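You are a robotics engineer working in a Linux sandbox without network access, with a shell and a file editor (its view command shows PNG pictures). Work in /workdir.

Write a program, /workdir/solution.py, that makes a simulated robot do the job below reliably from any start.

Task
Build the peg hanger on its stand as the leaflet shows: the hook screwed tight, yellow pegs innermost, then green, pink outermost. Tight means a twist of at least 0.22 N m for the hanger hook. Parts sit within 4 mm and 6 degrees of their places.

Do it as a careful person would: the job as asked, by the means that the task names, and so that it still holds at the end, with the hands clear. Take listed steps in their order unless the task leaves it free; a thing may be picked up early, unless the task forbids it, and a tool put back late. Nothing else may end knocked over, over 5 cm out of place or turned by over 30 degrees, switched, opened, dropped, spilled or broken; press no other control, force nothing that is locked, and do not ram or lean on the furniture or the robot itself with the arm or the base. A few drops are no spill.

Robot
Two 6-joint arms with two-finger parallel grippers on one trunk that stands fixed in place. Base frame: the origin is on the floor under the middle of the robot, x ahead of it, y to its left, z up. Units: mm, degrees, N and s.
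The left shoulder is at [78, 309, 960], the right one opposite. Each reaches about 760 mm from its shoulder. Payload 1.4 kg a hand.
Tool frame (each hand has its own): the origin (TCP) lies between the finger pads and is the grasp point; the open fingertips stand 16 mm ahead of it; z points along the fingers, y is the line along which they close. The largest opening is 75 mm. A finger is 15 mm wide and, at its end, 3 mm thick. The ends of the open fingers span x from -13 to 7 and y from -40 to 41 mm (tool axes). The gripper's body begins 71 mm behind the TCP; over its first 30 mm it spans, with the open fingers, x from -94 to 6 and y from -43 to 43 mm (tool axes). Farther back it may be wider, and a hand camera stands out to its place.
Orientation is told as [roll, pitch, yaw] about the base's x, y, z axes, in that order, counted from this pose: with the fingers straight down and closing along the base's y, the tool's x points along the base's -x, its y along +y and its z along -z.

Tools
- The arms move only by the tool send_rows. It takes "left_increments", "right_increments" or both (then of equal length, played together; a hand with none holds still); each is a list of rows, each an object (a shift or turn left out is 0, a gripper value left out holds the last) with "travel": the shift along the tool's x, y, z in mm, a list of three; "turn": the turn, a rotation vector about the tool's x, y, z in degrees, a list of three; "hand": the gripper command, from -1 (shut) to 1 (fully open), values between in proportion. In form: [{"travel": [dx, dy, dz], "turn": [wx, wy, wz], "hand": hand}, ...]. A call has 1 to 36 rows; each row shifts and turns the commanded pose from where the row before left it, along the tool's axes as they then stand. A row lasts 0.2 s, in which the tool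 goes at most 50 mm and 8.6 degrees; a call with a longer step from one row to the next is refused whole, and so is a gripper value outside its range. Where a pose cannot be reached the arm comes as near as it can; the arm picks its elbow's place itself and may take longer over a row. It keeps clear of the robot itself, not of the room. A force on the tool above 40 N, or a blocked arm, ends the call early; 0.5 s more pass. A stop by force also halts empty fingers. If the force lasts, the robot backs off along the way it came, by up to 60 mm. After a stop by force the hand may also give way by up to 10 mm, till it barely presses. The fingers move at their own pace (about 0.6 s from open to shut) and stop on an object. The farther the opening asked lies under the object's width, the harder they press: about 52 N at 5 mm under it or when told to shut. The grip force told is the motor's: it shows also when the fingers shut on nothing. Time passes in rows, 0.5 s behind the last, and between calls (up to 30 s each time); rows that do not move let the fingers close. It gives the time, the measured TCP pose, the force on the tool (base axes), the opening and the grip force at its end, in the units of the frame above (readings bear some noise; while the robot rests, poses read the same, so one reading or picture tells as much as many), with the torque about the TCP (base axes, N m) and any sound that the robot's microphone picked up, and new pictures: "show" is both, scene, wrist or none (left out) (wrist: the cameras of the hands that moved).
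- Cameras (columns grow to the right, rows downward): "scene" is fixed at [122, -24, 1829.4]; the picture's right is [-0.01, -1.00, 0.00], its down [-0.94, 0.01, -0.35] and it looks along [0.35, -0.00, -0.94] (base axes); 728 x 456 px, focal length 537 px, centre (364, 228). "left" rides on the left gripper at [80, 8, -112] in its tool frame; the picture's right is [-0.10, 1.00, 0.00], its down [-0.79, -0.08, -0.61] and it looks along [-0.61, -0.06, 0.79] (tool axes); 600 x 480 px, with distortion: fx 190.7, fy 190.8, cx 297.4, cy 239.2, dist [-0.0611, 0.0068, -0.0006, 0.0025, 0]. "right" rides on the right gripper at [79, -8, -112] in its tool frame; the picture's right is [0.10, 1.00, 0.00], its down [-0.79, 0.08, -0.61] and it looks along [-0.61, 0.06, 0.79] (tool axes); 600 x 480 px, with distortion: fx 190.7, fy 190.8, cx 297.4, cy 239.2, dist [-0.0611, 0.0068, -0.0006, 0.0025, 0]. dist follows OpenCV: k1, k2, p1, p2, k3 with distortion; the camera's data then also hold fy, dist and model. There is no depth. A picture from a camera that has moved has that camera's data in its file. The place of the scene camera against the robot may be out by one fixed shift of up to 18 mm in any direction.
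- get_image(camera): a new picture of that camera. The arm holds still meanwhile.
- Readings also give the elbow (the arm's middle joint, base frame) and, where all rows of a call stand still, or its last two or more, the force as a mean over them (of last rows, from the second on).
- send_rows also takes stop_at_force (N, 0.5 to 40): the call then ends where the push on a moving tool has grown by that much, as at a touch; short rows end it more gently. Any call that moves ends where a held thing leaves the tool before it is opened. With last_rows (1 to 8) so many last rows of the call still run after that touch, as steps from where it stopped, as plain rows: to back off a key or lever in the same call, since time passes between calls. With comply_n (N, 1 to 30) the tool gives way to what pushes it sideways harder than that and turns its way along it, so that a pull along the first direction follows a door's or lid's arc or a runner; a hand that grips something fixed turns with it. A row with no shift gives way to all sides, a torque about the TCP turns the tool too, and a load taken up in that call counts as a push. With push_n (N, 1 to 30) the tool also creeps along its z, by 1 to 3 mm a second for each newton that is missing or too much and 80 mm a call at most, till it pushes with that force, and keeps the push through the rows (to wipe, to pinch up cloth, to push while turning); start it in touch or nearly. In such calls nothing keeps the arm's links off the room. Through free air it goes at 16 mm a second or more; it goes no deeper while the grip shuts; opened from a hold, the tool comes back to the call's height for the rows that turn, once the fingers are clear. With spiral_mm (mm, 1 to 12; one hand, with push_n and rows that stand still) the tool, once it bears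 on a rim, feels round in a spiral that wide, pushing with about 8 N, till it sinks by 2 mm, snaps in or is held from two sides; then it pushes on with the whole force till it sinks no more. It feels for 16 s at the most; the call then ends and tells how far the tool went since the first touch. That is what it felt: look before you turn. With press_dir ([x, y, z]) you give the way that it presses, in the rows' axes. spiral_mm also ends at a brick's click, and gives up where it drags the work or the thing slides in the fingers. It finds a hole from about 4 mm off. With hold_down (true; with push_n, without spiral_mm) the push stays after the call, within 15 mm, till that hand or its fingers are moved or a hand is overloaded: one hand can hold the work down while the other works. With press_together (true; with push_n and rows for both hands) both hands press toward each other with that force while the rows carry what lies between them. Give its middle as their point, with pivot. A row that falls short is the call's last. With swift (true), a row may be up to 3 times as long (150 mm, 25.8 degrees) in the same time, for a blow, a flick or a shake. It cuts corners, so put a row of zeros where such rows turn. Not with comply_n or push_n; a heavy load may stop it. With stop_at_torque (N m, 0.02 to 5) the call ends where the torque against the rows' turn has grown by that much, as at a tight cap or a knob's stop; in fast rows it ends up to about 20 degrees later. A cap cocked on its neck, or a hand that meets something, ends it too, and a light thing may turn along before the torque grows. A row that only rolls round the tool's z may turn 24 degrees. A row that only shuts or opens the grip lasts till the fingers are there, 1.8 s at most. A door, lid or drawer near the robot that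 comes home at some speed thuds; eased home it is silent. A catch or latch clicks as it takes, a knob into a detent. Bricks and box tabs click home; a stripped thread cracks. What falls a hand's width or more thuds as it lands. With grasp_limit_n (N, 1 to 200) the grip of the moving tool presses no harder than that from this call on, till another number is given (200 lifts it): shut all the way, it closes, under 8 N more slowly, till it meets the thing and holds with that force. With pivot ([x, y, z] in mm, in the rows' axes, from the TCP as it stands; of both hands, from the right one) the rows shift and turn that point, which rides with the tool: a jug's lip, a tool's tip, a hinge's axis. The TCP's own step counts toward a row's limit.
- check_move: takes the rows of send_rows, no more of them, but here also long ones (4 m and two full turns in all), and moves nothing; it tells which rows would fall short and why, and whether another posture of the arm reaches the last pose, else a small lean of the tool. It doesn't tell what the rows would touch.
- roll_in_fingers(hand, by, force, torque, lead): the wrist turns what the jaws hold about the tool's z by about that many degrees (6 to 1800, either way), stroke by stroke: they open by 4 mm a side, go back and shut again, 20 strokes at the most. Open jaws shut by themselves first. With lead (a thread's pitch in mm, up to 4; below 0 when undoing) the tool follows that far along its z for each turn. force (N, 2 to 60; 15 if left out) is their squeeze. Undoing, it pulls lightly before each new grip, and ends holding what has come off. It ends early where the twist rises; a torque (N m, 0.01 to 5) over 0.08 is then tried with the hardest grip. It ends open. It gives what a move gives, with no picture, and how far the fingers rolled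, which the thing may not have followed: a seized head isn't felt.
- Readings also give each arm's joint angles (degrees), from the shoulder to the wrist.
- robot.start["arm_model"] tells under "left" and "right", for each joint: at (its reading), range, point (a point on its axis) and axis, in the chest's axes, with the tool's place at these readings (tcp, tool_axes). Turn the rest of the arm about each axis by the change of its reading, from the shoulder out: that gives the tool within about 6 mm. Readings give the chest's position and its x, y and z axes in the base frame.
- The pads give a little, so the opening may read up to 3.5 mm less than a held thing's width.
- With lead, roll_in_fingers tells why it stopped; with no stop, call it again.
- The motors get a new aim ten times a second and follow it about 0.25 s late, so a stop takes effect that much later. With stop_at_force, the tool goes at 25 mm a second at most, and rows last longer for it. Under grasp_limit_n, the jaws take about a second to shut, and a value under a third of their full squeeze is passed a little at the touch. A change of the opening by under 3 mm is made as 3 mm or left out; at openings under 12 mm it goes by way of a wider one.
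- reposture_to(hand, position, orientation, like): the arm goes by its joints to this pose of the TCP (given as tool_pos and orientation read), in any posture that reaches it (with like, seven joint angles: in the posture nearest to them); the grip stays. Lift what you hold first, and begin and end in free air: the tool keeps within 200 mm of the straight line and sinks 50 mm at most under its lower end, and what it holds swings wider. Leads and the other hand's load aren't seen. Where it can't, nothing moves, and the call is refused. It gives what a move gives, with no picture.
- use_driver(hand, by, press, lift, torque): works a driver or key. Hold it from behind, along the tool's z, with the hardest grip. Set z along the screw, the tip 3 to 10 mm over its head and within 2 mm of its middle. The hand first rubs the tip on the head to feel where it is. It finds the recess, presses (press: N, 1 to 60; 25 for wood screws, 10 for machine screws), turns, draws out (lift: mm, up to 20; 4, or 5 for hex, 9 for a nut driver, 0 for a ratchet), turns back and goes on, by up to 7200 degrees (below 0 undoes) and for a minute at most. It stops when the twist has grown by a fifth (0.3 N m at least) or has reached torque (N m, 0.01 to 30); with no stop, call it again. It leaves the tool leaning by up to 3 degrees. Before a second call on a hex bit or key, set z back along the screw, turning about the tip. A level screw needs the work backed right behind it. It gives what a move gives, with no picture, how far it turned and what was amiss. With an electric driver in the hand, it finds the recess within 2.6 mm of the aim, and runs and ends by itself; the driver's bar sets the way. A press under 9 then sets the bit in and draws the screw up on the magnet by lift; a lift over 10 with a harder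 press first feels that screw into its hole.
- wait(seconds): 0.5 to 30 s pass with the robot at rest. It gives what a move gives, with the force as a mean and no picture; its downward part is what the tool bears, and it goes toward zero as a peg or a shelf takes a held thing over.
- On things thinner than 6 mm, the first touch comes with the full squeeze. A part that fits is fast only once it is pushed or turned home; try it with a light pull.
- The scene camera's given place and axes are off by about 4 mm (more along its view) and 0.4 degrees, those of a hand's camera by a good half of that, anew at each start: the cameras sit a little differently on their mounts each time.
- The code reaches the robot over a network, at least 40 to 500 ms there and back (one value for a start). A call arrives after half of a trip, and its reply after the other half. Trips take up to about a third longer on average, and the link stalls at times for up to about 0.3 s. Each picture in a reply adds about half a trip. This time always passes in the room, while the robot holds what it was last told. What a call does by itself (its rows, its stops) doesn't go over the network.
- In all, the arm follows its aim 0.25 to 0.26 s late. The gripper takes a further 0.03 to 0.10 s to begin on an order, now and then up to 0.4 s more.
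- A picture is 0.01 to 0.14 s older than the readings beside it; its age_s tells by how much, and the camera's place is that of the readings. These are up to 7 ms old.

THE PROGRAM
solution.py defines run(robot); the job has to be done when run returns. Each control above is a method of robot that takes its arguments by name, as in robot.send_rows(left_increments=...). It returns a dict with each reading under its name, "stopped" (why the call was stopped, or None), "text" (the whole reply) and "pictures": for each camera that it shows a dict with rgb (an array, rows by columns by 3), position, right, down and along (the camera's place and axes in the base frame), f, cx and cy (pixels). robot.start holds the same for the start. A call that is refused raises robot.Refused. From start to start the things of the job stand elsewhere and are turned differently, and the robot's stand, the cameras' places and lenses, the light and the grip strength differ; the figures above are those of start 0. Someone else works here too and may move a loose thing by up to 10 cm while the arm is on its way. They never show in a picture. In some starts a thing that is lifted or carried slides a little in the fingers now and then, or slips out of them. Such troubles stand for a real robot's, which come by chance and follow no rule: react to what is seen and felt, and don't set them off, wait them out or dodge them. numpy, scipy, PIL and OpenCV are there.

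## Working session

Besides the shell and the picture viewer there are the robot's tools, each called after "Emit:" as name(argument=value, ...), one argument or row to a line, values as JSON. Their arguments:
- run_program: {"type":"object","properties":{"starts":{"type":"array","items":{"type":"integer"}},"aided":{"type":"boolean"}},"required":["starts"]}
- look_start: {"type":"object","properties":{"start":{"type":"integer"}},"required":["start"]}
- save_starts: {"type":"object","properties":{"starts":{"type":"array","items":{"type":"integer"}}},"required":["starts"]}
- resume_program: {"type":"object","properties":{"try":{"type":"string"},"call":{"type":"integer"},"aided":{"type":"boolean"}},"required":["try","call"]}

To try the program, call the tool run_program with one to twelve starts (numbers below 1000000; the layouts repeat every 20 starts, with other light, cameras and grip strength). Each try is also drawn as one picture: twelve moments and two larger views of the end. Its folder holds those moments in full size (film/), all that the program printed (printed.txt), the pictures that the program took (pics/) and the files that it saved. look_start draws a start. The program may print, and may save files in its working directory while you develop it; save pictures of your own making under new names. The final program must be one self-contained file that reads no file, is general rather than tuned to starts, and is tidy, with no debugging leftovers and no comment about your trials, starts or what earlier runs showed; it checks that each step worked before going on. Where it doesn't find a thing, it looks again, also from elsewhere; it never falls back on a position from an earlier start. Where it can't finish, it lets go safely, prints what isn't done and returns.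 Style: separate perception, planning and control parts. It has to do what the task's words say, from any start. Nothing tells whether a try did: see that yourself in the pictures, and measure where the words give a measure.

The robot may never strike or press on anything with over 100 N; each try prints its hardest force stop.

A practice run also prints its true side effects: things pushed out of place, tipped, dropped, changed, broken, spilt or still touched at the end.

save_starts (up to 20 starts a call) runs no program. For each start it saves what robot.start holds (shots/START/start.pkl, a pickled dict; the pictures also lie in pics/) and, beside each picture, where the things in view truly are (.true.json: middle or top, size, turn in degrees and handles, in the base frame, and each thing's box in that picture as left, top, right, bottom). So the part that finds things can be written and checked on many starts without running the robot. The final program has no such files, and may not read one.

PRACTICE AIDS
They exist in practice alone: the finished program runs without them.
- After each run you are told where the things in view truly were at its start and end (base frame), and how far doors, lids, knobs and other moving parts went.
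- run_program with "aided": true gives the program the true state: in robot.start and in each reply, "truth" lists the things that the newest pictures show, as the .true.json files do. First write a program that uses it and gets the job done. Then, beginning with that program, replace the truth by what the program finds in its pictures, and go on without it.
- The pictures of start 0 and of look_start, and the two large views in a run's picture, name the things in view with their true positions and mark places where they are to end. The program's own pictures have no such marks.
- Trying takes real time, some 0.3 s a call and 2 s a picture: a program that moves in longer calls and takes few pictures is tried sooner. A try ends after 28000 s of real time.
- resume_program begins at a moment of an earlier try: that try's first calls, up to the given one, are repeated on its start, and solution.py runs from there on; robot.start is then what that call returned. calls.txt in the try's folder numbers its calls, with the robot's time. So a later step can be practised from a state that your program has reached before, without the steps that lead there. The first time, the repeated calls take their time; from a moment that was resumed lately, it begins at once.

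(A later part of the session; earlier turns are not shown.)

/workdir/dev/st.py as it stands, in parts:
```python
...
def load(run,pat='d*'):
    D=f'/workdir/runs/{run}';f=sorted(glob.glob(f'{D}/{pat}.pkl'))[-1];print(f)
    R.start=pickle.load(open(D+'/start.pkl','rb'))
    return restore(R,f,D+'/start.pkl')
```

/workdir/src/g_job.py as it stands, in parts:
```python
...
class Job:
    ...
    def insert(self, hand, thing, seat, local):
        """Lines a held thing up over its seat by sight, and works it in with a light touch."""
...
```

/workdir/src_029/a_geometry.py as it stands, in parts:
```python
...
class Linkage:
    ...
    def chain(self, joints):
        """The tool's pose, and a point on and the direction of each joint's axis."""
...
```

```bash
cd /workdir && cat dev/hooks.py; cat dev/m4.py; cat dev/st.py; ls runs/029_start67 | head -60
```

```text
"""development logging"""
import lib,time,pickle,traceback
from lib import *
T0=time.time();F=open('log.txt','w');J=None;N=[0];buf=[];CALLS=[0,0.]
def log(*a):
    if buf:print('   see',' | '.join(buf),file=F);buf.clear()
    if a:print(f'[{CALLS[1]:.0f}]',*[f'{x:.2f}' if isinstance(x,(float,np.floating)) else x for x in a],file=F,flush=True)
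def trace(view,thing,fit,place,expected):
    if fit:d=between(place,fit.pose);s=d+fit.pull;buf.append(f'{thing.part.name} {fit.quality:.2f}/{fit.seen:.1f}/{fit.evidence:.0f} {norm(d[:3]):.1f} X{s@np.linalg.solve(expected+fit.covariance,s):.0f}')
    else:buf.append(thing.part.name+' -')
def show(view,things):
    W=J.world
    if not hasattr(view,'n'):
        log();N[0]+=1;view.n=N[0];view.shown=set();view.png=cv2.imencode('.png',view.image.astype(np.uint8))[1];buf.insert(0,f'#{N[0]}')
    view.shown|=set(things);view.pose=W.camera(view)[0]
    pickle.dump(dict(camera=view.camera,jpg=view.png,pose=view.pose,told=view.told,focal=view.focal,middle=view.middle,dist=view.distortion,things=[(t.part.name,t.colour,W.pose(t),bool(t.holder),t in view.shown) for t in W.known()],tools={k:(l.tool()[0],l.opening) for k,l in W.limbs.items()}),open(f'v{view.n:03d}.pkl','wb'))
_measure,_search=World.measure,Job.search
def measure(self,view,thing,*a):
    if not hasattr(view,'n'):show(view,[])
    r=_measure(self,view,thing,*a);show(view,[thing]);return r
def search(self,view,*a,**k):
    if not hasattr(view,'n'):show(view,[])
    before=set(self.world.known());_search(self,view,*a,**k);show(view,self.world.known())
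    for t in set(self.world.known())-before:
        if self.surveyed:P=self.world.pose(t);log('FOUND',t,P[:3,3],P[2,:3],yawof(P),'seat' if t.seat else '')
World.measure,Job.search=measure,search
KNOWN=("time","left_","right_","chest","left joints allow","right joints allow")
def note(hand,reply):
    CALLS[1]=reply['time']
    extra=[l for l in reply['text'].splitlines() if not l.startswith(KNOWN)]
    if extra and not all(l.startswith(('Done','Moved','done')) for l in extra):
        if extra!=note.last:log('TEXT',hand.side,extra,*([reply[hand.side+k] for k in('_ft_force','_torque','_tool_pos')]+[hand.tool()[:3,3]] if reply['stopped'] else []))
        note.last=extra
note.last=None
def seats():return [J.tenon,J.stud]+J.holes+J.sockets+sum(J.rings.values(),[])
def dump(name):
    W=J.world;S=seats();name=f'd{J.robot.calls:04d}_{name}'
    pickle.dump(dict(flags={k:getattr(J,k) for k in('surveyed','inspected','tight','screwed','square')},mean=W.belief.mean,cov=W.belief.covariance,things=[(t.place,t.holder and t.holder.side,t.seat and S.index(t.seat),t.home) for t in W.things],hands={k:(h.aim,h.target,h.misses,h.limb.joints,h.limb.opening,h.refuge) for k,h in J.hands.items()}),open(name+'.pkl','wb'));log('DUMP',name,'call',J.robot.calls,'real',round(time.time()-T0),'cpu',round(time.process_time()))
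lib.LOG=log;lib.TRACE=trace;lib.NOTE=note;lib.DUMP=dump
class Counted:
    def __init__(s,robot,start):s.robot,s.start,s.calls,s.Refused=robot,start,0,robot.Refused
    def __getattr__(s,k):
        s.calls+=1;return getattr(s.robot,k)
def job(robot):
    global J
    pickle.dump(dict(robot.start),open('start.pkl','wb'))
    J=Job(Counted(robot,robot.start));return J
def restore(robot,path,start):
    global J
    J=Job(Counted(robot,pickle.load(open(start,'rb'))));W=J.world;d=pickle.load(open(path,'rb'));S=seats()
    W.belief.mean,W.belief.covariance=d['mean'],d['cov']
    for t,(p,h,s,*o) in zip(W.things,d['things']):t.place,t.holder,t.seat,t.home=p,h and W.limbs[h],None if s is None else S[s],(o or [True])[0]
    J.__dict__.update(d.get('flags',{}))
    for k,h in J.hands.items():h.aim,h.target,h.misses,h.limb.joints,h.limb.opening,h.refuge=d['hands'][k];h.reply=robot.start
    return J
import sys;sys.path.insert(0,'/workdir/dev')
from st import *
import io,contextlib,re
for D in sorted(glob.glob(f'/workdir/runs/{sys.argv[1]}_start*')):
    with contextlib.redirect_stdout(io.StringIO()):J=load(D.split('/')[-1])
    W=J.world;m=lambda a:(a-45+45)%90-45
    L=open(D+'/log.txt').read();ask=re.findall(r'askew (\S+)',L)
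    print(D[-7:],'stand',W.pose(J.stand)[:2,3].round(1),f'{m(yawof(W.pose(J.stand))):.1f}','square',J.square is not None and f'{m(yawof(J.square)):.1f}','hub',f'{m(yawof(W.pose(J.hub))):.1f}','arms',np.array([m(yawof(W.pose(a))) for a in J.arms]).round(1),' '.join(a[:-1] for a in ask))
    for s,l in W.limbs.items():print('       ',s,W.belief.mean[l.offsets].round(1),W.belief.mean[l.shift].round(1),W.belief.mean[l.footing].round(1))
"""usage: st.py run [dump glob]  -> J restored"""
import sys,os,glob;sys.path.insert(0,'/workdir/dev')
os.chdir('/tmp')
import hooks
from hooks import *
class R:
    Refused=Exception
def load(run,pat='d*'):
    D=f'/workdir/runs/{run}';f=sorted(glob.glob(f'{D}/{pat}.pkl'))[-1];print(f)
    R.start=pickle.load(open(D+'/start.pkl','rb'))
    return restore(R,f,D+'/start.pkl')
calls.txt
d0000_find_the_parts_1.pkl
d0023_put_the_hub_on_the_stand_1.pkl
d0061_put_the_arms_into_the_hub_1.pkl
d0078_put_the_arms_into_the_hub_2.pkl
d0103_put_the_arms_into_the_hub_3.pkl
d0125_put_the_arms_into_the_hub_4.pkl
d0142_put_the_arms_into_the_hub_5.pkl
d0168_put_the_arms_into_the_hub_6.pkl
d0187_put_the_arms_into_the_hub_7.pkl
d0211_check_the_arms_1.pkl
d0221_put_the_hook_on_the_hub_1.pkl
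d0223_put_the_hook_on_the_hub_2.pkl
d0254_screw_the_hook_tight_1.pkl
d0522_hang_the_yellow_pegs_1.pkl
d0554_hang_the_yellow_pegs_2.pkl
d0582_hang_the_yellow_pegs_3.pkl
d0609_hang_the_yellow_pegs_4.pkl
d0640_hang_the_green_pegs_1.pkl
d0647_hang_the_green_pegs_2.pkl
d0651_hang_the_green_pegs_3.pkl
d0678_hang_the_green_pegs_4.pkl
d0690_hang_the_green_pegs_5.pkl
d0721_hang_the_green_pegs_6.pkl
d0750_hang_the_green_pegs_7.pkl
d0778_hang_the_pink_pegs_1.pkl
d0809_hang_the_pink_pegs_2.pkl
d0837_hang_the_pink_pegs_3.pkl
d0862_hang_the_pink_pegs_4.pkl
d0887_check_the_hanger_1.pkl
film
film.png
log.txt
pics
printed.txt
solution.py
start.pkl
v001.pkl
v002.pkl
v003.pkl
v004.pkl
v005.pkl
v006.pkl
v007.pkl
v008.pkl
v009.pkl
v010.pkl
v011.pkl
v012.pkl
v013.pkl
v014.pkl
v015.pkl
v016.pkl
v017.pkl
v018.pkl
v019.pkl
v020.pkl
v021.pkl
v022.pkl
v023.pkl
```

```bash
cd /workdir && sed -n '640,660p' runs/029_start67/calls.txt | cut -c1-300; python3 - <<'E'
import sys;sys.path.insert(0,'/workdir/dev')
from st import *
J=load('029_start67','d0647*')
for s,l in J.world.limbs.items():print(s,l.linkage.limits.T,l.joints,J.hands[s].target)
print(J.world.limbs['left'].chain(J.world.limbs['left'].joints)[1])
print(J.world.limbs['right'].chain(J.world.limbs['right'].joints)[1])
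J=load('029_start67','d0651*')
for s,l in J.world.limbs.items():print(s,l.joints,J.hands[s].target)
print(J.world.limbs['left'].chain(J.world.limbs['left'].joints)[1])
E
grep -l "blocked" runs/0[12]*/log.txt
```

```text
640 1723.7 s get_image
641 1732.5 s send_rows
642 1741.3 s send_rows
643 1746.3 s send_rows
644 1746.4 s get_image
645 1750.8 s send_rows
646 1750.9 s get_image
647 1753.2 s send_rows
648 1754.9 s send_rows
649 1757.9 s send_rows
650 1759.2 s reposture_to
651 1762.1 s send_rows
652 1763.4 s reposture_to
653 1765.8 s send_rows
654 1765.9 s get_image
655 1770.3 s send_rows
656 1770.4 s get_image
657 1773.7 s send_rows
658 1773.8 s get_image
659 1775.8 s send_rows
660 1778.6 s send_rows
/workdir/runs/029_start67/d0647_hang_the_green_pegs_2.pkl
left [[-148.  -88.   28.  -88.    2. -118.]
 [ 173.  118.  175.   88.  178.  118.]] [ 58.34  59.07  65.44 -15.75 115.7   12.39] [ 58.34  59.07  65.44 -15.75 115.7   12.39]
right [[-148.  -88.   28.  -88.    2. -118.]
 [ 173.  118.  175.   88.  178.  118.]] [-55.34   5.69  94.77  79.94  89.9   -0.34] [-55.   5.  95.  80.  90.   0.]
[[  60.2   300.48  920.58]
 [  71.31  283.89  961.51]
 [ 209.39   88.11 1072.36]
 [ 349.99 -106.22  994.33]
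 [ 388.5  -159.09  959.63]
 [ 415.96 -175.16  944.42]]
[[  59.77 -300.15  919.27]
 [  70.48 -316.75  960.3 ]
 [  82.8  -339.38 1223.04]
 [ 223.2  -548.5  1237.19]
 [ 223.93 -548.37 1163.19]
 [ 224.7  -548.02 1127.9 ]]
/workdir/runs/029_start67/d0651_hang_the_green_pegs_3.pkl
left [ 59.72  51.42  72.94 -15.   116.79  12.74] [ 59.72  51.42  72.94 -15.   116.79  12.74]
right [-55.33   5.67  94.79  79.94  89.9   -0.33] [-55.   5.  95.  80.  90.   0.]
[[  60.2   300.48  920.58]
 [  70.96  283.65  961.5 ]
 [ 194.01   99.91 1105.66]
 [ 329.82  -96.35 1024.06]
 [ 367.02 -149.75  988.76]
 [ 394.4  -165.82  973.39]]
runs/029_start67/log.txt
```

```bash
cd /workdir && cat src/a_geometry.py src/b_parts.py
```

```text
"""Builds the peg hanger on its stand: hub, four arms, hook, then the pegs by colour.

Lengths are in mm and angles in degrees.  A pose is a 4 x 4 matrix.  A twist is a shift
and a rotation vector, both along the outer frame's axes and about the body's own origin.
"""
import collections
import functools
import itertools
from dataclasses import dataclass, field

import cv2
import numpy as np
from scipy.spatial import ConvexHull, cKDTree
from scipy.spatial.transform import Rotation

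# ======================================================================================
# Geometry
# ======================================================================================

X, Y, Z = np.eye(3)
RAD = np.pi / 180


def rot(vector):
    return Rotation.from_rotvec(np.asarray(vector, float) * RAD).as_matrix()


def pose(rotation=np.eye(3), position=(0, 0, 0)):
    matrix = np.eye(4)
    matrix[:3, :3], matrix[:3, 3] = rotation, position
    return matrix


def at(x=0.0, y=0.0, z=0.0, yaw=0.0):
    return pose(rot(yaw * Z), (x, y, z))


def inverse(matrix):
    return pose(matrix[:3, :3].T, -matrix[:3, :3].T @ matrix[:3, 3])


def apply(matrix, points):
    return points @ matrix[:3, :3].T + matrix[:3, 3]


def nudge(matrix, twist):
    return pose(rot(twist[3:]) @ matrix[:3, :3], matrix[:3, 3] + twist[:3])


def shifted(matrix, shift):
    return pose(matrix[:3, :3], matrix[:3, 3] + shift)


def between(start, end):
    """The twist that takes start to end."""
    turn = Rotation.from_matrix(end[:3, :3] @ start[:3, :3].T).as_rotvec() / RAD
    return np.r_[end[:3, 3] - start[:3, 3], turn]


def carried(offset):
    """Maps a body's twist to the twist of a point fixed to it at this offset."""
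    matrix = np.eye(6)
    matrix[:3, 3:] = np.cross(np.eye(3), offset).T * RAD
    return matrix


def turned(matrix):
    """Maps a twist along a frame's own axes to the outer axes."""
    return np.kron(np.eye(2), matrix[:3, :3])


def norm(vectors):
    return np.linalg.norm(vectors, axis=-1)


def unit(vectors):
    return vectors / np.maximum(norm(vectors), 1e-9)[..., None]


def facing(direction, position=(0, 0, 0)):
    """A pose whose z axis is the given direction."""
    z = unit(np.asarray(direction, float))
    x = unit(np.cross(Y if abs(z[1]) < 0.9 else X, z))
    return pose(np.c_[x, np.cross(z, x), z], position)


def nearest_rotation(matrix):
    u, _, vt = np.linalg.svd(matrix)
    return u @ vt


def yaw_of(matrix):
    return np.arctan2(matrix[1, 0] - matrix[0, 1], matrix[0, 0] + matrix[1, 1]) / RAD


def swung(matrix, centre, angle):
    """The pose turned about an upright axis."""
    return at(*centre, angle) @ at(*-centre) @ matrix


def lean(matrix):
    """Degrees between a pose's z axis and the vertical."""
    return np.arccos(np.clip(matrix[2, 2], -1, 1)) / RAD


def dashes(start, end, step):
    """Points and tangents spread along a line."""
    count = max(1, int(norm(end - start) / step))
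    points = start + np.outer(np.arange(1, count + 1) / (count + 1), end - start)
    return points, np.tile(unit(end - start), (count, 1))


class Solid:
    """A convex solid: what lies behind all its planes, less its holes."""

    def __init__(self, corners, holes=()):
        self.corners, self.holes = np.asarray(corners, float), holes
        hull = ConvexHull(self.corners)
        self.planes = np.unique(hull.equations.round(5), axis=0)
        self.sharp, self.soft = [], []
        for facet, corner in itertools.product(range(len(hull.simplices)), range(3)):
            other = hull.neighbors[facet, corner]
            sides = hull.equations[[facet, other]]
            flatness = sides[0, :3] @ sides[1, :3]
            if other > facet and flatness < 0.9999:
                ends = self.corners[np.delete(hull.simplices[facet], corner)]
                (self.sharp if flatness < 0.9 else self.soft).append((ends, sides))

    def distance(self, points):
        return (points @ self.planes[:, :3].T + self.planes[:, 3]).max(-1)

    def span(self, eye, rays, grow):
        """Where along each ray it enters and leaves the solid."""
        slope = rays @ self.planes[:, :3].T
        slope[np.abs(slope) < 1e-9] = 1e-9
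        reach = (grow - self.planes[:, :3] @ eye - self.planes[:, 3]) / slope
        return np.where(slope < 0, reach, -1e9).max(1), np.where(slope > 0, reach, 1e9).min(1)

    def hides(self, eye, rays, grow):
        enter, leave = self.span(eye, rays, grow)
        enter, leave = np.maximum(enter, 0), np.minimum(leave, 1)
        hidden = leave > enter
        for hole in self.holes if hidden.any() else ():
            start, end = hole.span(eye, rays, 0.05 - grow)
            hidden &= (start > enter) | (end < leave)
        return hidden

    def creases(self, step):
        return [dashes(*ends, step) for ends, _ in self.sharp]

    def flanks(self, eye, step):
        """The soft edges along which the eye grazes the solid."""
        return [dashes(*ends, step) for ends, sides in self.soft if np.prod(sides[:, :3] @ eye + sides[:, 3]) < 0]


class Cylinder(Solid):
    def __init__(self, radius, bottom, top, frame=np.eye(4), holes=()):
        self.radius, self.ends, self.frame, self.holes = radius, (bottom, top), frame, holes
        self.origin, self.axis = frame[:3, 3], frame[:3, 2]
        level = self.axis @ self.origin
        self.planes = np.array([[*self.axis, -top - level], [*-self.axis, bottom + level]])
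        self.corners = np.vstack([points for points, _ in self.creases(radius / 3)])

    def across(self, vectors):
        return vectors - (vectors @ self.axis)[..., None] * self.axis

    def distance(self, points):
        return np.maximum(super().distance(points), norm(self.across(points - self.origin)) - self.radius)

    def span(self, eye, rays, grow):
        enter, leave = super().span(eye, rays, grow)
        eye, rays = self.across(eye - self.origin), self.across(rays)
        a, b = (rays ** 2).sum(1) + 1e-12, rays @ eye
        root = np.sqrt(np.maximum(b * b - a * (eye @ eye - (self.radius + grow) ** 2), 0))
        return np.maximum(enter, (-b - root) / a), np.minimum(leave, (-b + root) / a)

    def creases(self, step):
        count = max(12, int(2 * np.pi * self.radius / step))
        angle = (np.arange(count) + 0.5) * 2 * np.pi / count
        outward = np.c_[np.cos(angle), np.sin(angle), np.zeros(count)]
        for z in self.ends:
            yield apply(self.frame, self.radius * outward + z * Z), np.cross(Z, outward) @ self.frame[:3, :3].T

    def flanks(self, eye, step):
        """The two lines along which the eye grazes the cylinder."""
        toward = self.across(eye - self.origin)
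        angle = np.arccos(min(1, self.radius / (norm(toward) + 1e-9))) / RAD
        feet = self.origin + self.radius * rot(np.outer((-angle, angle), self.axis)) @ unit(toward)
        return [dashes(*(foot + z * self.axis for z in self.ends), step) for foot in feet]


def box(xs, ys, zs, frame=np.eye(4), holes=()):
    return Solid(apply(frame, np.array(list(itertools.product(xs, ys, zs)), float)), holes)


def cone(*levels):
    """A round solid from the radius at each of its heights."""
    return Solid([rot(yaw * Z) @ (radius, 0, z) for radius, z in levels for yaw in range(0, 360, 20)])


def both(half):
    return -half, half


class Body:
    """A union of solids, with its edges and clouds of points on and within it."""

    def __init__(self, solids, step=2.5):
        self.solids, self.step = solids, step
        self.corners = np.vstack([solid.corners for solid in solids])
        self.centre = (self.corners.min(0) + self.corners.max(0)) / 2
        self.radius = norm(self.corners - self.centre).max()

    def distance(self, points):
        """Roughly how far each point lies outside; holes count as filled."""
        return np.min([solid.distance(points) for solid in self.solids], axis=0)

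    def depth(self, points):
        return np.max([np.min([-solid.distance(points)] + [hole.distance(points) for hole in solid.holes], axis=0)
                       for solid in self.solids], axis=0)

    def hides(self, eye, points, grow):
        return np.any([solid.hides(eye, points - eye, grow) for solid in self.solids], axis=0)

    def sample(self):
        """Keeps those creases of the solids that are still creases of their union."""
        lines = [line for solid in self.solids for piece in (solid, *solid.holes) for line in piece.creases(self.step)]
        points, tangents = map(np.vstack, zip(*lines))
        u = unit(np.cross(tangents, (0.31, 0.53, 0.79)))
        angles = np.arange(24) * np.pi / 12
        filled = np.mean([self.depth(points + 0.3 * (np.cos(a) * u + np.sin(a) * np.cross(tangents, u))) > 0
                          for a in angles], axis=0)
        sharp = np.abs(np.abs(filled - 0.5) - 0.28) < 0.2
        self.edge_points, self.edge_tangents = points[sharp], tangents[sharp]
        grid = []
        for solid in self.solids:
            axes = [np.linspace(low + 0.01, high - 0.01, int((high - low) / (2 * self.step)) + 3)
                    for low, high in zip(solid.corners.min(0), solid.corners.max(0))]
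            grid.append(np.stack(np.meshgrid(*axes), -1).reshape(-1, 3))
        grid = np.vstack(grid)
        depth = self.depth(grid)
        self.cloud = np.vstack([self.edge_points, grid[(depth > 0) & (depth < 1.5 * self.step)]])
        self.core = np.random.default_rng(0).permutation(grid[depth > 0.8])[:60]
        return self

    def outline(self, eye):
        lines = [line for solid in self.solids for line in solid.flanks(eye, self.step)]
        return map(np.vstack, zip((self.edge_points, self.edge_tangents), *lines))


class Linkage:
    """Kinematics of one arm: a swivel, three parallel hinges and a two-axis wrist."""
    JOINTS = [0, 1, 3, 4, 5, 6]
    SQUARE = np.array([0.0, 0, 90, 0, 90, 0])
    STRAIGHT_ELBOW = 28.0

    def __init__(self, model, chest):
        self.limits = np.array(model["range"], float)[self.JOINTS]
        self.limits[2, 0] = self.STRAIGHT_ELBOW
        self.zero = np.array(model["at"])[self.JOINTS]
        self.points = np.array(model["point"])[self.JOINTS] + chest
        self.axes = unit(np.array(model["axis"])[self.JOINTS])
        self.tool = pose(nearest_rotation(np.array(model["tool_axes"]).T), np.array(model["tcp"]) + chest)
        tool, self.points, axes = self.chain(self.SQUARE)
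        self.zero, self.axes, self.tool = self.SQUARE, axes.round(), pose(tool[:3, :3].round(), tool[:3, 3])
        self.points[:, 1] = self.tool[1, 3] = self.points[:, 1].mean()
        self.points[4, 2] = self.points[5, 2] = self.points[3, 2]
        self.points[2, 0] = self.points[1, 0]
        self.base = self.points[0]
        self.signs = (self.axes * [-Z, Y, Y, Y, Z, -X]).sum(1)

    def chain(self, joints):
        """The tool's pose, and a point on and the direction of each joint's axis."""
        motion, points, axes = np.eye(4), [], []
        for point, axis, turn in zip(self.points, self.axes, rot(self.axes * (joints - self.zero)[:, None])):
            points.append(apply(motion, point))
            axes.append(motion[:3, :3] @ axis)
            motion = motion @ pose(turn, point - turn @ point)
        return motion @ self.tool, np.array(points), np.array(axes)

    def forward(self, joints):
        return self.chain(joints)[0]

    def jacobian(self, joints):
        tool, points, axes = self.chain(joints)
        return np.vstack([np.cross(axes, tool[:3, 3] - points).T * RAD, axes.T])

    def backward(self, tools):
        """Joint angles for one pose or many; beyond reach, the elbow's angle runs on below straight."""
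        base, shoulder, elbow, hinge, wrist, _ = self.points
        rotation = tools[..., :3, :3] @ self.tool[:3, :3].T
        centre = tools[..., :3, 3] + rotation @ (wrist - self.tool[:3, 3]) - base
        swivel = np.arctan2(centre[..., 1], centre[..., 0])
        cos, sin = np.cos(swivel)[..., None], np.sin(swivel)[..., None]
        radial = cos * rotation[..., 0, :] + sin * rotation[..., 1, :]
        sideways = cos * rotation[..., 1, :] - sin * rotation[..., 0, :]
        pitch = np.arctan2(-rotation[..., 2, 0], radial[..., 0])
        link = wrist[0] - hinge[0]
        out = norm(centre[..., :2]) - link * np.cos(pitch) - (shoulder - base)[0]
        up = centre[..., 2] + link * np.sin(pitch) - (shoulder - base)[2]
        upper, fore = norm(elbow - shoulder), norm(hinge - elbow)
        cosine = (out ** 2 + up ** 2 - upper ** 2 - fore ** 2) / (2 * upper * fore)
        bend = np.arccos(np.clip(cosine, -1, 1))
        raised = np.arctan2(out, up) - np.arctan2(fore * np.sin(bend), upper + fore * np.cos(bend))
        folded = bend + np.arcsin((hinge - elbow)[2] / fore) - np.maximum(cosine - 1, 0)
        angles = np.stack([-swivel, raised, folded, (pitch - raised - folded + 1.5 * np.pi) % (2 * np.pi) - np.pi,
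                           np.arccos(np.clip(-sideways[..., 0], -1, 1)),
                           np.arctan2(sideways[..., 2], sideways[..., 1])], -1) / RAD
        return self.SQUARE + self.signs * (angles - self.SQUARE)

    def within(self, joints, margin):
        return np.clip(joints, self.limits[:, 0] + margin, self.limits[:, 1] - margin)

    def room(self, joints):
        """Degrees left to the nearest joint limit."""
        return np.minimum(joints - self.limits[:, 0], self.limits[:, 1] - joints).min(-1)


# ======================================================================================
# Shapes of the things and of the robot
# ======================================================================================

TABLE = 740.0
TABLE_AREA = np.array([[320.0, -560.0], [900.0, 560.0]])
POST_TOP, TENON_TOP = 85.5, 98.4
HUB_TOP, STUD_TOP = 27.7, 51.5
SOCKET = 17.5
ARM_THICK, TONGUE, TONGUE_END = 9.2, -70.5, -29.0
RINGS = (-20.0, 20.0, 60.0)
RAIL_TOP, RACK_TOP = 26.8, 90.0
PEG_HEAD, PEG_HANDLES, PEG_LENGTH = 13.2, 39.5, 92.0
HOOK_EYE, HOOK_HOME, THREAD_PITCH = 52.5, HUB_TOP + ARM_THICK, 2.5
RACK_HOLES = [(x, y) for x in (-50, 0, 50) for y in (-69, -23, 23, 69)]
PEG_COLOURS = ("yellow", "green", "pink")


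@dataclass(eq=False)
class Part:
    """A kind of thing: its shape, over how many degrees its heading may differ when it stands right,
    how it may rest (the right way first), and the other poses in which it looks much the same."""
    name: str
    body: Body
    headings: float
    rests: list = field(default_factory=lambda: [np.eye(4)])
    lookalikes: list = ()

    def stances(self, rest, step):
        """The ways in which it may be turned while it rests so."""
        span = self.headings if rest[2, :3] @ self.rests[0][2, :3] > 0.95 else 360
        return [at(yaw=yaw) @ rest for yaw in np.arange(-span / 2, span / 2, step)]


def lying(body, *downs):
    """The poses in which a body lies on the table with about these of its directions downward."""
    planes = ConvexHull(body.corners).equations
    centre = body.core.mean(0)
    feet = centre - (planes[:, :3] @ centre + planes[:, 3])[:, None] * planes[:, :3]
    stable = planes[(feet @ planes[:, :3].T + planes[:, 3]).max(1) < 0.3]
    faces = [stable[(stable[:, :3] @ down).argmax()] for down in downs]
    return [pose(Rotation.align_vectors(-Z, face[:3])[0].as_matrix(), -face[3] * Z) for face in faces]


TENON = Part("tenon", Body([box(both(7.85), both(7.85), (POST_TOP - 0.5, TENON_TOP))], 1.5).sample(), 90)


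def stand_part():
    return Part("stand", Body([Cylinder(49.6, 0, 11.2), Cylinder(16.2, 11, POST_TOP), *TENON.body.solids]).sample(), 90)


def hub_part():
    sockets = [box((SOCKET - 4.15, SOCKET + 4.15), both(6.25), (4, HUB_TOP + 1), at(yaw=yaw))
               for yaw in range(0, 360, 90)]
    body = Body([box(both(26), both(26), (0, HUB_TOP), holes=sockets), Cylinder(4.7, HUB_TOP - 1, STUD_TOP)]).sample()
    return Part("hub", body, 90, lying(body, -Z, X, X + 1.2 * Z))


def arm_part():
    flat = (-ARM_THICK, 0)
    rings = [Cylinder(14.9, *flat, at(x), [Cylinder(9.25, -ARM_THICK - 0.1, 0.1, at(x))]) for x in RINGS]
    necks = [box((x + 11, x + 29), both(6.95), flat) for x in RINGS[:2]]
    bar = box((-75, RINGS[0] - 10), both(9.85), flat)
    tongue = box((TONGUE - 3.9, TONGUE + 3.9), both(5.9), (TONGUE_END, -1))
    body = Body(rings + necks + [bar, tongue]).sample()
    return Part("arm", body, 360, lying(body, -Z, Y, -Y, Y - 0.45 * Z, -Y - 0.45 * Z, Z), [at(yaw=180), at(2 * RINGS[1], yaw=180)])


def hook_part():
    upright = pose(rot(90 * X), (0, 0, HOOK_EYE))
    mouth = Solid([(x, y, z + HOOK_EYE) for x, z in ((0, 0), (-40, -8), (-40, -40), (0, -40)) for y in both(3.85)])
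    eye = Cylinder(22, *both(3.75), upright, [Cylinder(15, *both(3.85), upright), mouth])
    body = Body([Cylinder(26, 0, 4.8), Cylinder(14.2, 4, 20), Cylinder(4.3, 19, 33), eye]).sample()
    return Part("hook", body, 360, lying(body, -Z, Y + 0.3 * Z, 0.3 * Z - Y, X, -X), [at(yaw=180)])


def peg_part():
    profile = ((7.3, -PEG_HANDLES), (5.4, -PEG_HANDLES), (2.2, -62), (-0.1, -66), (-0.1, -68), (5.5, -68))
    handles = [Solid([(x, side * y, z) for x in both(4) for y, z in profile]) for side in (-1, 1)]
    jaws = Solid([(x, y, z) for x in both(4) for half, z in ((5.5, -67.9), (5.5, -80), (2.8, -PEG_LENGTH)) for y in both(half)])
    knob = [Cylinder(11.1, -PEG_HEAD, 0), Cylinder(8.9, -21, -PEG_HEAD + 1), cone((8.8, -20.9), (1.9, -28))]
    body = Body([*knob, Cylinder(1.9, -52, -22), *handles, jaws]).sample()
    return Part("peg", body, 360, lying(body, X, X + Y, Y, Y - X))


def rack_part():
    legs = [box(both(75), (95.4, 104.6), (0, RACK_TOP), at(yaw=yaw)) for yaw in (0, 180)]
    return Part("rack", Body([box(both(75), both(104.6), (RACK_TOP - 8, RACK_TOP))] + legs, 4).sample(), 180)


def rails_part():
    rails = [box((x - 4.8, x + 4.8), both(100), (0, RAIL_TOP)) for x in (-46, 40)]
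    ties = [box((-46, 40), (y - 4, y + 4), (0, 8)) for y in both(96)]
    return Part("rails", Body(rails + ties).sample(), 360)


def leaflet_part():
    return Part("leaflet", Body([box((0, 298), both(210.5), (-2, 0))], 5).sample(), 100, [pose(rot(-56.5 * Y), (0, 0, 3))])


STAND, HUB, ARM, HOOK, PEG = stand_part(), hub_part(), arm_part(), hook_part(), peg_part()
RACK, RAILS, LEAFLET = rack_part(), rails_part(), leaflet_part()

FINGER_TIP = ((6, 16, 3), (-7, 16, 3), (-17, 4, 5), (-35, -18, 9), (5.5, -18, 10), (5.5, 0, 7))
FINGER_ROOT = ((-35, -18, 9), (5.5, -18, 10), (5.5, -62, 25), (-55, -33, 10), (-55, -62, 25))
FINGER_HEEL = ((-55, -33, 10), (-95, -47, 6), (-95, -62, 12), (-55, -62, 25))


def finger(side):
    """One finger with its pad in the plane y = 0; each corner is x, z and the thickness there."""
    return Body([Solid([(x, side * y, z) for x, z, thick in piece for y in (0, thick)])
                 for piece in (FINGER_TIP, FINGER_ROOT, FINGER_HEEL)])


FINGERS = {side: finger(side) for side in (-1, 1)}
PALM = Body([box((-94, 6), both(43), (-101, -66)), Cylinder(32, -205, -100, at(-44))])
CAMERA_POD = Body([box((74, 102), both(21), (-136, -106)), box((-20, 80), both(12), (-130, -112))])
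UPPER_ARM = Body([Cylinder(48, -30, 300)])
WRIST = Body([Cylinder(48, -45, 85)])


def gripper(opening):
    """The bodies of a gripper, each with its pose in the tool frame."""
    return [(body, at(y=side * opening / 2)) for side, body in FINGERS.items()] + [(PALM, at()), (CAMERA_POD, at())]


def links(points):
    """The bodies of an arm's links, given the points on its joints' axes."""
    return [(body, facing(points[i + 1] - points[i], points[i])) for i, body in ((1, UPPER_ARM), (2, UPPER_ARM), (3, WRIST))]
```

```bash
cd /workdir && sed -n '74,100p;138,200p' runs/029_start83/log.txt | cut -c1-230
```

```text
[118] PLAN blue arm left -3.28 29.80 [495.63 266.65 775.95] [597.68 -61.99 863.16] True [ 0.54 -0.56 -0.63]
[125]   miss left [-0.03 -0.87  1.42 -0.08 -0.09  0.  ] [0.03 0.   0.1 ] [-14.12  49.38  79.47  60.73  38.55 -99.39]
   see #20 | stand 0.76/0.7/54 1.7 X1 | arm 0.83/1.0/177 1.8 X3 | arm 0.80/1.0/200 0.3 X1 | arm 0.84/1.0/194 0.4 X1
[125] pick [  2.02 -17.56 -35.08   0.06   0.4   -0.2 ] [-0.09  0.1   0.11  0.05  0.05 -0.08]
[129]   miss left [ 0.24 -0.41  0.36  0.05 -0.37  0.12] [ 0.01 -0.43  0.79] [-11.92  51.98  82.39  52.92  38.63 -96.07]
   see #21 | stand 0.66/0.3/23 0.8 X2 | arm 0.75/1.0/180 1.7 X2 | arm 0.84/0.8/192 0.9 X1 | arm 0.85/0.7/172 0.6 X4
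[129] pick [-0.28  0.19 -5.06  0.03  0.   -0.  ] [-0.23  0.2   0.13  0.05  0.03 -0.09]
[133]   miss left [ 0.25  0.64  0.52  0.03 -0.08  0.3 ] [ 0.1  -0.55  0.85] [-11.94  52.62  82.48  52.25  38.67 -96.09]
   see #22 | stand 0.71/0.2/20 3.6 X6 | arm 0.90/0.9/90 65.4 X44149 | arm 0.78/0.7/185 1.9 X5 | arm 0.88/0.6/154 0.4 X2
[133] pick [  20.95 -117.56   -0.76   -0.9     3.81 -178.73] [  20.31 -117.66   -1.13   -1.      3.44 -178.99]
[133] SETBACK the blue arm has moved
[133] DUMP d0050_put_the_arms_into_the_hub_2 call 50 real 136 cpu 21
[138] PLAN blue arm left -3.34 29.80 [446.32 259.64 776.  ] [597.39 -61.88 863.18] True [ 0.54 -0.55 -0.63]
[143]   miss left [-1.63 -0.05  1.32 -0.05 -0.08  0.07] [ 0.15 -0.29  0.87] [ -14.76   40.18   96.67   54.15   38.63 -100.47]
   see #23 | stand 0.74/0.4/35 3.5 X5 | arm 0.84/1.0/183 1.8 X9 | arm 0.81/0.9/194 1.1 X1 | arm 0.48/0.8/93 2.2 X20
[143] pick [  0.47 -15.77 -35.05  -0.08   0.35   0.1 ] [-0.52 -0.11  0.11  0.05  0.02 -0.07]
[147]   miss left [ 1.25  0.3   1.41  0.01 -0.25  0.12] [-0.32 -0.28  1.18] [-12.35  43.24  99.58  45.43  38.48 -96.81]
   see #24 | stand - | arm 0.73/1.0/179 0.7 X1 | arm 0.82/0.6/156 0.5 X2 | arm 0.53/0.4/63 2.7 X8
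[147] pick [ 1.32  0.19 -3.77 -0.05 -0.06  0.11] [-0.74 -0.21  0.14  0.07 -0.02 -0.07]
[151]   miss left [ 0.67 -1.02  1.43  0.13 -0.32 -0.1 ] [ 0.06 -0.17  1.5 ] [-12.35  43.88  99.8   44.55  38.48 -96.82]
   see #25 | stand - | arm 0.90/0.9/94 33.5 X74981 | arm 0.78/0.6/151 0.4 X3 | arm 0.52/0.3/54 4.1 X8
[151] pick [ -0.92 -84.69  -9.37   1.47  -5.93 172.5 ] [ -2.55 -84.47 -10.55   1.4   -5.75 172.5 ]
[151] SETBACK the blue arm has moved
[151] DUMP d0058_put_the_arms_into_the_hub_3 call 58 real 145 cpu 24
[156] PLAN blue arm left -3.46 29.80 [543.74 273.92 776.04] [597.02 -61.95 863.15] True [ 0.54 -0.55 -0.63]
[161]   miss left [ 0.29 -1.28  1.7   0.14 -0.19  0.03] [ 0.12 -0.32  1.22] [-13.7   62.66  53.86  73.15  38.62 -98.98]
   see #26 | stand 0.67/0.5/43 1.1 X1 | arm 0.85/1.0/177 1.6 X3 | arm 0.42/0.8/90 6.3 X12 | arm 0.29/0.8/127 4.5 X14
[253] JUDGE blue arm [ 0.06 -0.01  0.76] 2.58 True
[253] DUMP d0096_put_the_arms_into_the_hub_5 call 96 real 197 cpu 30
[253] PLAN blue arm left -1.66 19.70 [506.63 200.26 775.9 ] [475.37  59.8  868.23] True [ 0.37 -0.36 -0.85]
[257]   miss left [ 0.4  -0.45  2.51 -0.03 -0.42  0.  ] [ 0.22 -0.69  1.33] [  9.22  48.74  74.14  50.16  57.8  -69.12]
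   see #39 | stand 0.95/0.4/64 0.5 X1 | arm 0.62/0.9/335 25.7 X34918 | arm 0.09/0.5/261 10.5 X40 | arm 0.91/0.5/276 1.5 X5
[257] pick [-17.48  97.59 -34.55   2.34  -4.28 178.63] [-20.74 109.38   1.82   1.65  -4.15 178.87]
[257] SETBACK the blue arm has moved
[257] DUMP d0098_put_the_arms_into_the_hub_6 call 98 real 200 cpu 31
[261] PLAN blue arm left -2.73 29.80 [395.3  250.5  776.08] [474.98  59.73 868.26] True [ 0.17 -0.41 -0.9 ]
[270]   miss left [-2.35  1.14 -0.66  0.1   0.1  -0.14] [ 0.07 -0.17  0.57] [ 14.45  28.28 109.29  49.72 118.66  91.96]
   see #40 | arm 0.91/0.9/314 0.6 X2 | arm 0.05/0.9/299 8.5 X21 | arm 0.42/1.0/354 1.0 X7
[270] pick [  0.    11.29 -39.54   0.15   0.15  -0.24] [ 0.02  0.05 -0.   -0.04  0.04 -0.03]
[275]   miss left [-1.16 -0.38 -0.4   0.1   0.28  0.  ] [-1.02  0.39  0.17] [ 12.71  32.36 112.09  41.86 118.62  89.89]
   see #41 | arm 0.86/0.9/341 0.9 X1 | arm 0.04/0.8/335 6.1 X30 | arm 0.46/0.9/332 1.2 X5
[275] pick [-0.75 -0.8  -5.52  0.19  0.21 -0.07] [-0.17  0.12 -0.02 -0.04  0.01 -0.02]
[278]   miss left [ 0.88 -1.38  0.85 -0.07 -0.06  0.04] [-1.36  0.21  0.  ] [ 12.69  33.06 112.43  40.8  118.65  89.91]
   see #42 | arm 0.86/0.9/346 0.3 X0 | arm 0.04/0.7/310 2.7 X16 | arm 0.48/0.9/328 1.3 X6
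[278] pick [ 1.18 -1.56  0.75  0.01 -0.19 -0.04] [-0.2   0.15 -0.02 -0.04  0.01 -0.03]
[280] shut 27.30 29.80
   see #43 | arm 0.80/0.8/317 0.5 X1
[283] grip [-0.81  0.41 -0.71 -0.15 -0.01  1.17]
[292]   miss left [ 2.06 -1.02  1.68 -0.3  -0.61 -0.07] [-0.12 -0.53  1.49] [ 26.48  46.87  56.96  59.68  72.62 -35.8 ]
   see #44 | stand 0.93/0.7/117 1.4 X2 | hub 0.69/0.6/62 1.0 X3 | arm 0.69/0.2/20 0.2 X0 | arm 0.87/0.8/319 0.3 X0
[295]   miss left [-1.32 -0.74  0.77 -0.13 -0.08  0.06] [ 0.85 -0.94  2.1 ] [ 26.64  48.11  56.55  59.73  72.96 -35.92]
   see #45 | stand 0.93/0.7/120 1.3 X1 | hub 0.72/0.5/56 0.5 X0 | arm - | arm 0.84/0.8/316 0.2 X0
[295] hover [-0.96 -0.35 27.21] [-0.04  0.13  0.11]
   see #46 | stand 0.90/0.7/117 0.3 X1 | hub 0.82/0.5/48 0.7 X5 | arm - | arm 0.87/0.8/315 0.1 X0
[299] sink 0 [ 0.98 -0.7  12.7 ] [1.42 1.19 0.05] [-0.64  0.94 -2.08 -1.11 -0.77 -0.05]
   see #47 | stand 0.92/0.7/117 0.1 X0 | hub 0.65/0.5/51 0.5 X6 | arm - | arm 0.86/0.8/319 0.2 X2
[303] sink 0 [ 0.3  -0.17  0.45] [1.02 1.29 0.03] [-1.5   1.74 -4.68 -2.17 -2.06 -0.1 ]
   see #48 | stand 0.76/0.6/91 1.0 X1 | hub 0.70/0.7/71 0.6 X1 | arm 0.92/0.9/331 5.3 X10 | arm -
[310] PLACED blue arm [-2.64  2.83 -7.25 -4.43 -3.86 -0.24]
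[310] JUDGE blue arm [0.05 0.24 1.5 ] 1.78 True
[310] DUMP d0122_put_the_arms_into_the_hub_7 call 122 real 233 cpu 34
[310] PLAN blue arm left -4.33 19.70 [499.46 226.25 775.7 ] [400.    40.   759.48] False [ 0.02  0.02 -1.  ]
[316]   miss left [-0.27 -1.89 -0.05  0.19  0.11 -0.19] [-0.35 -0.15  0.38] [  3.12  46.54  75.48  60.83  79.39 -79.64]
   see #49 | stand 0.86/0.3/33 1.0 X1 | arm 0.67/1.0/199 0.2 X127481 | arm 0.40/0.6/123 10.5 X45 | arm -
[316] pick [  18.08 -123.19  -40.85   -0.75   -1.13  179.43] [  18.01 -118.43   -0.87   -0.17   -1.34  179.69]
[316] SETBACK the blue arm has moved
[316] DUMP d0124_put_the_arms_into_the_hub_8 call 124 real 239 cpu 36
[320] PLAN blue arm left -4.33 19.70 [499.46 226.42 775.7 ] [360.    40.   759.48] False [-0.   -0.47 -0.88]
[325]   miss left [-1.    0.27 -1.48  0.14  0.39  0.  ] [-0.07 -0.7   0.86] [ 12.4   50.47  68.93  57.72  70.46 -69.68]
   see #50 | stand 0.92/0.4/58 1.4 X3 | arm 0.90/0.8/329 39.0 X123809 | arm 0.32/0.9/368 11.9 X73 | arm -
[325] pick [-21.41 135.66 -39.97  -1.15  -1.22 179.75] [-21.14 142.48   0.92  -0.18  -1.43 179.96]
[325] SETBACK the blue arm has moved
[325] DUMP d0128_put_the_arms_into_the_hub_9 call 128 real 243 cpu 37
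[329] PLAN blue arm left -4.63 19.70 [438.35 226.53 767.22] [400.   -40.   759.48] False [-0.15 -0.27 -0.95]
[339]   miss left [ 1.37 -0.98  1.65  0.   -0.05 -0.07] [-0.48 -0.4   0.16] [ 9.32 39.18 94.45 50.89 82.59 98.92]
   see #51 | stand 0.93/0.2/79 1.5 X4 | arm 0.84/0.6/137 33.1 X46783 | arm 0.94/0.2/64 0.9 X6 | arm 0.85/0.5/266 1.0 X3
[339] pick [  -1.75  139.89  -25.76   -3.36    4.89 -172.96] [  -3.56  144.34   12.12   -3.26    4.95 -172.81]
[339] SETBACK the blue arm has moved
[339] DUMP d0133_put_the_arms_into_the_hub_10 call 133 real 251 cpu 39
[343] PLAN blue arm left -5.13 29.80 [444.38 257.49 775.91] [400.   -80.   759.48] False [ 0.15 -0.15 -0.98]
[353]   miss left [-0.85  1.05 -0.49  0.23  0.24 -0.07] [-0.33 -0.67  0.35] [ -1.1   35.62  95.13  52.4   68.04 -83.9 ]
   see #52 | stand 0.83/0.4/32 0.7 X2 | arm 0.87/1.0/226 0.6 X3 | arm 0.82/0.7/202 0.4 X2 | arm -
[353] pick [ -0.16  -5.73 -40.33   0.79  -0.45  -0.14] [-0.09  0.31 -0.18  0.58 -0.83  0.09]
[358]   miss left [ 1.19  0.17  1.67  0.08 -0.32 -0.12] [-0.57 -0.26  0.18] [  0.11  38.7   98.89  44.25  68.68 -82.57]
   see #53 | stand 0.85/0.3/26 0.4 X1 | arm 0.85/1.0/237 0.5 X3 | arm 0.89/0.6/196 0.2 X2 | arm -
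[358] pick [ 1.31  0.31 -3.33  0.3  -0.54 -0.21] [-0.15  0.35 -0.05  0.77 -1.19  0.09]
[361]   miss left [-2.33 -0.46  0.15  0.25  0.24 -0.11] [-0.15 -0.19  0.68] [  0.19  38.99  99.71  42.75  68.88 -82.51]
[364]   miss left [-0.03 -0.66  1.65 -0.08 -0.28 -0.13] [-0.78 -0.3   0.68] [  0.19  38.99  99.71  42.75  68.88 -82.51]
[367]   miss left [-1.03 -0.56  0.75  0.06  0.12 -0.37] [-0.75 -0.45  1.06] [  0.19  38.99  99.71  42.75  68.88 -82.51]
   see #54 | stand 0.84/0.3/26 0.3 X1 | arm 0.83/1.0/237 0.4 X0 | arm 0.89/0.6/184 0.3 X5 | arm -
```

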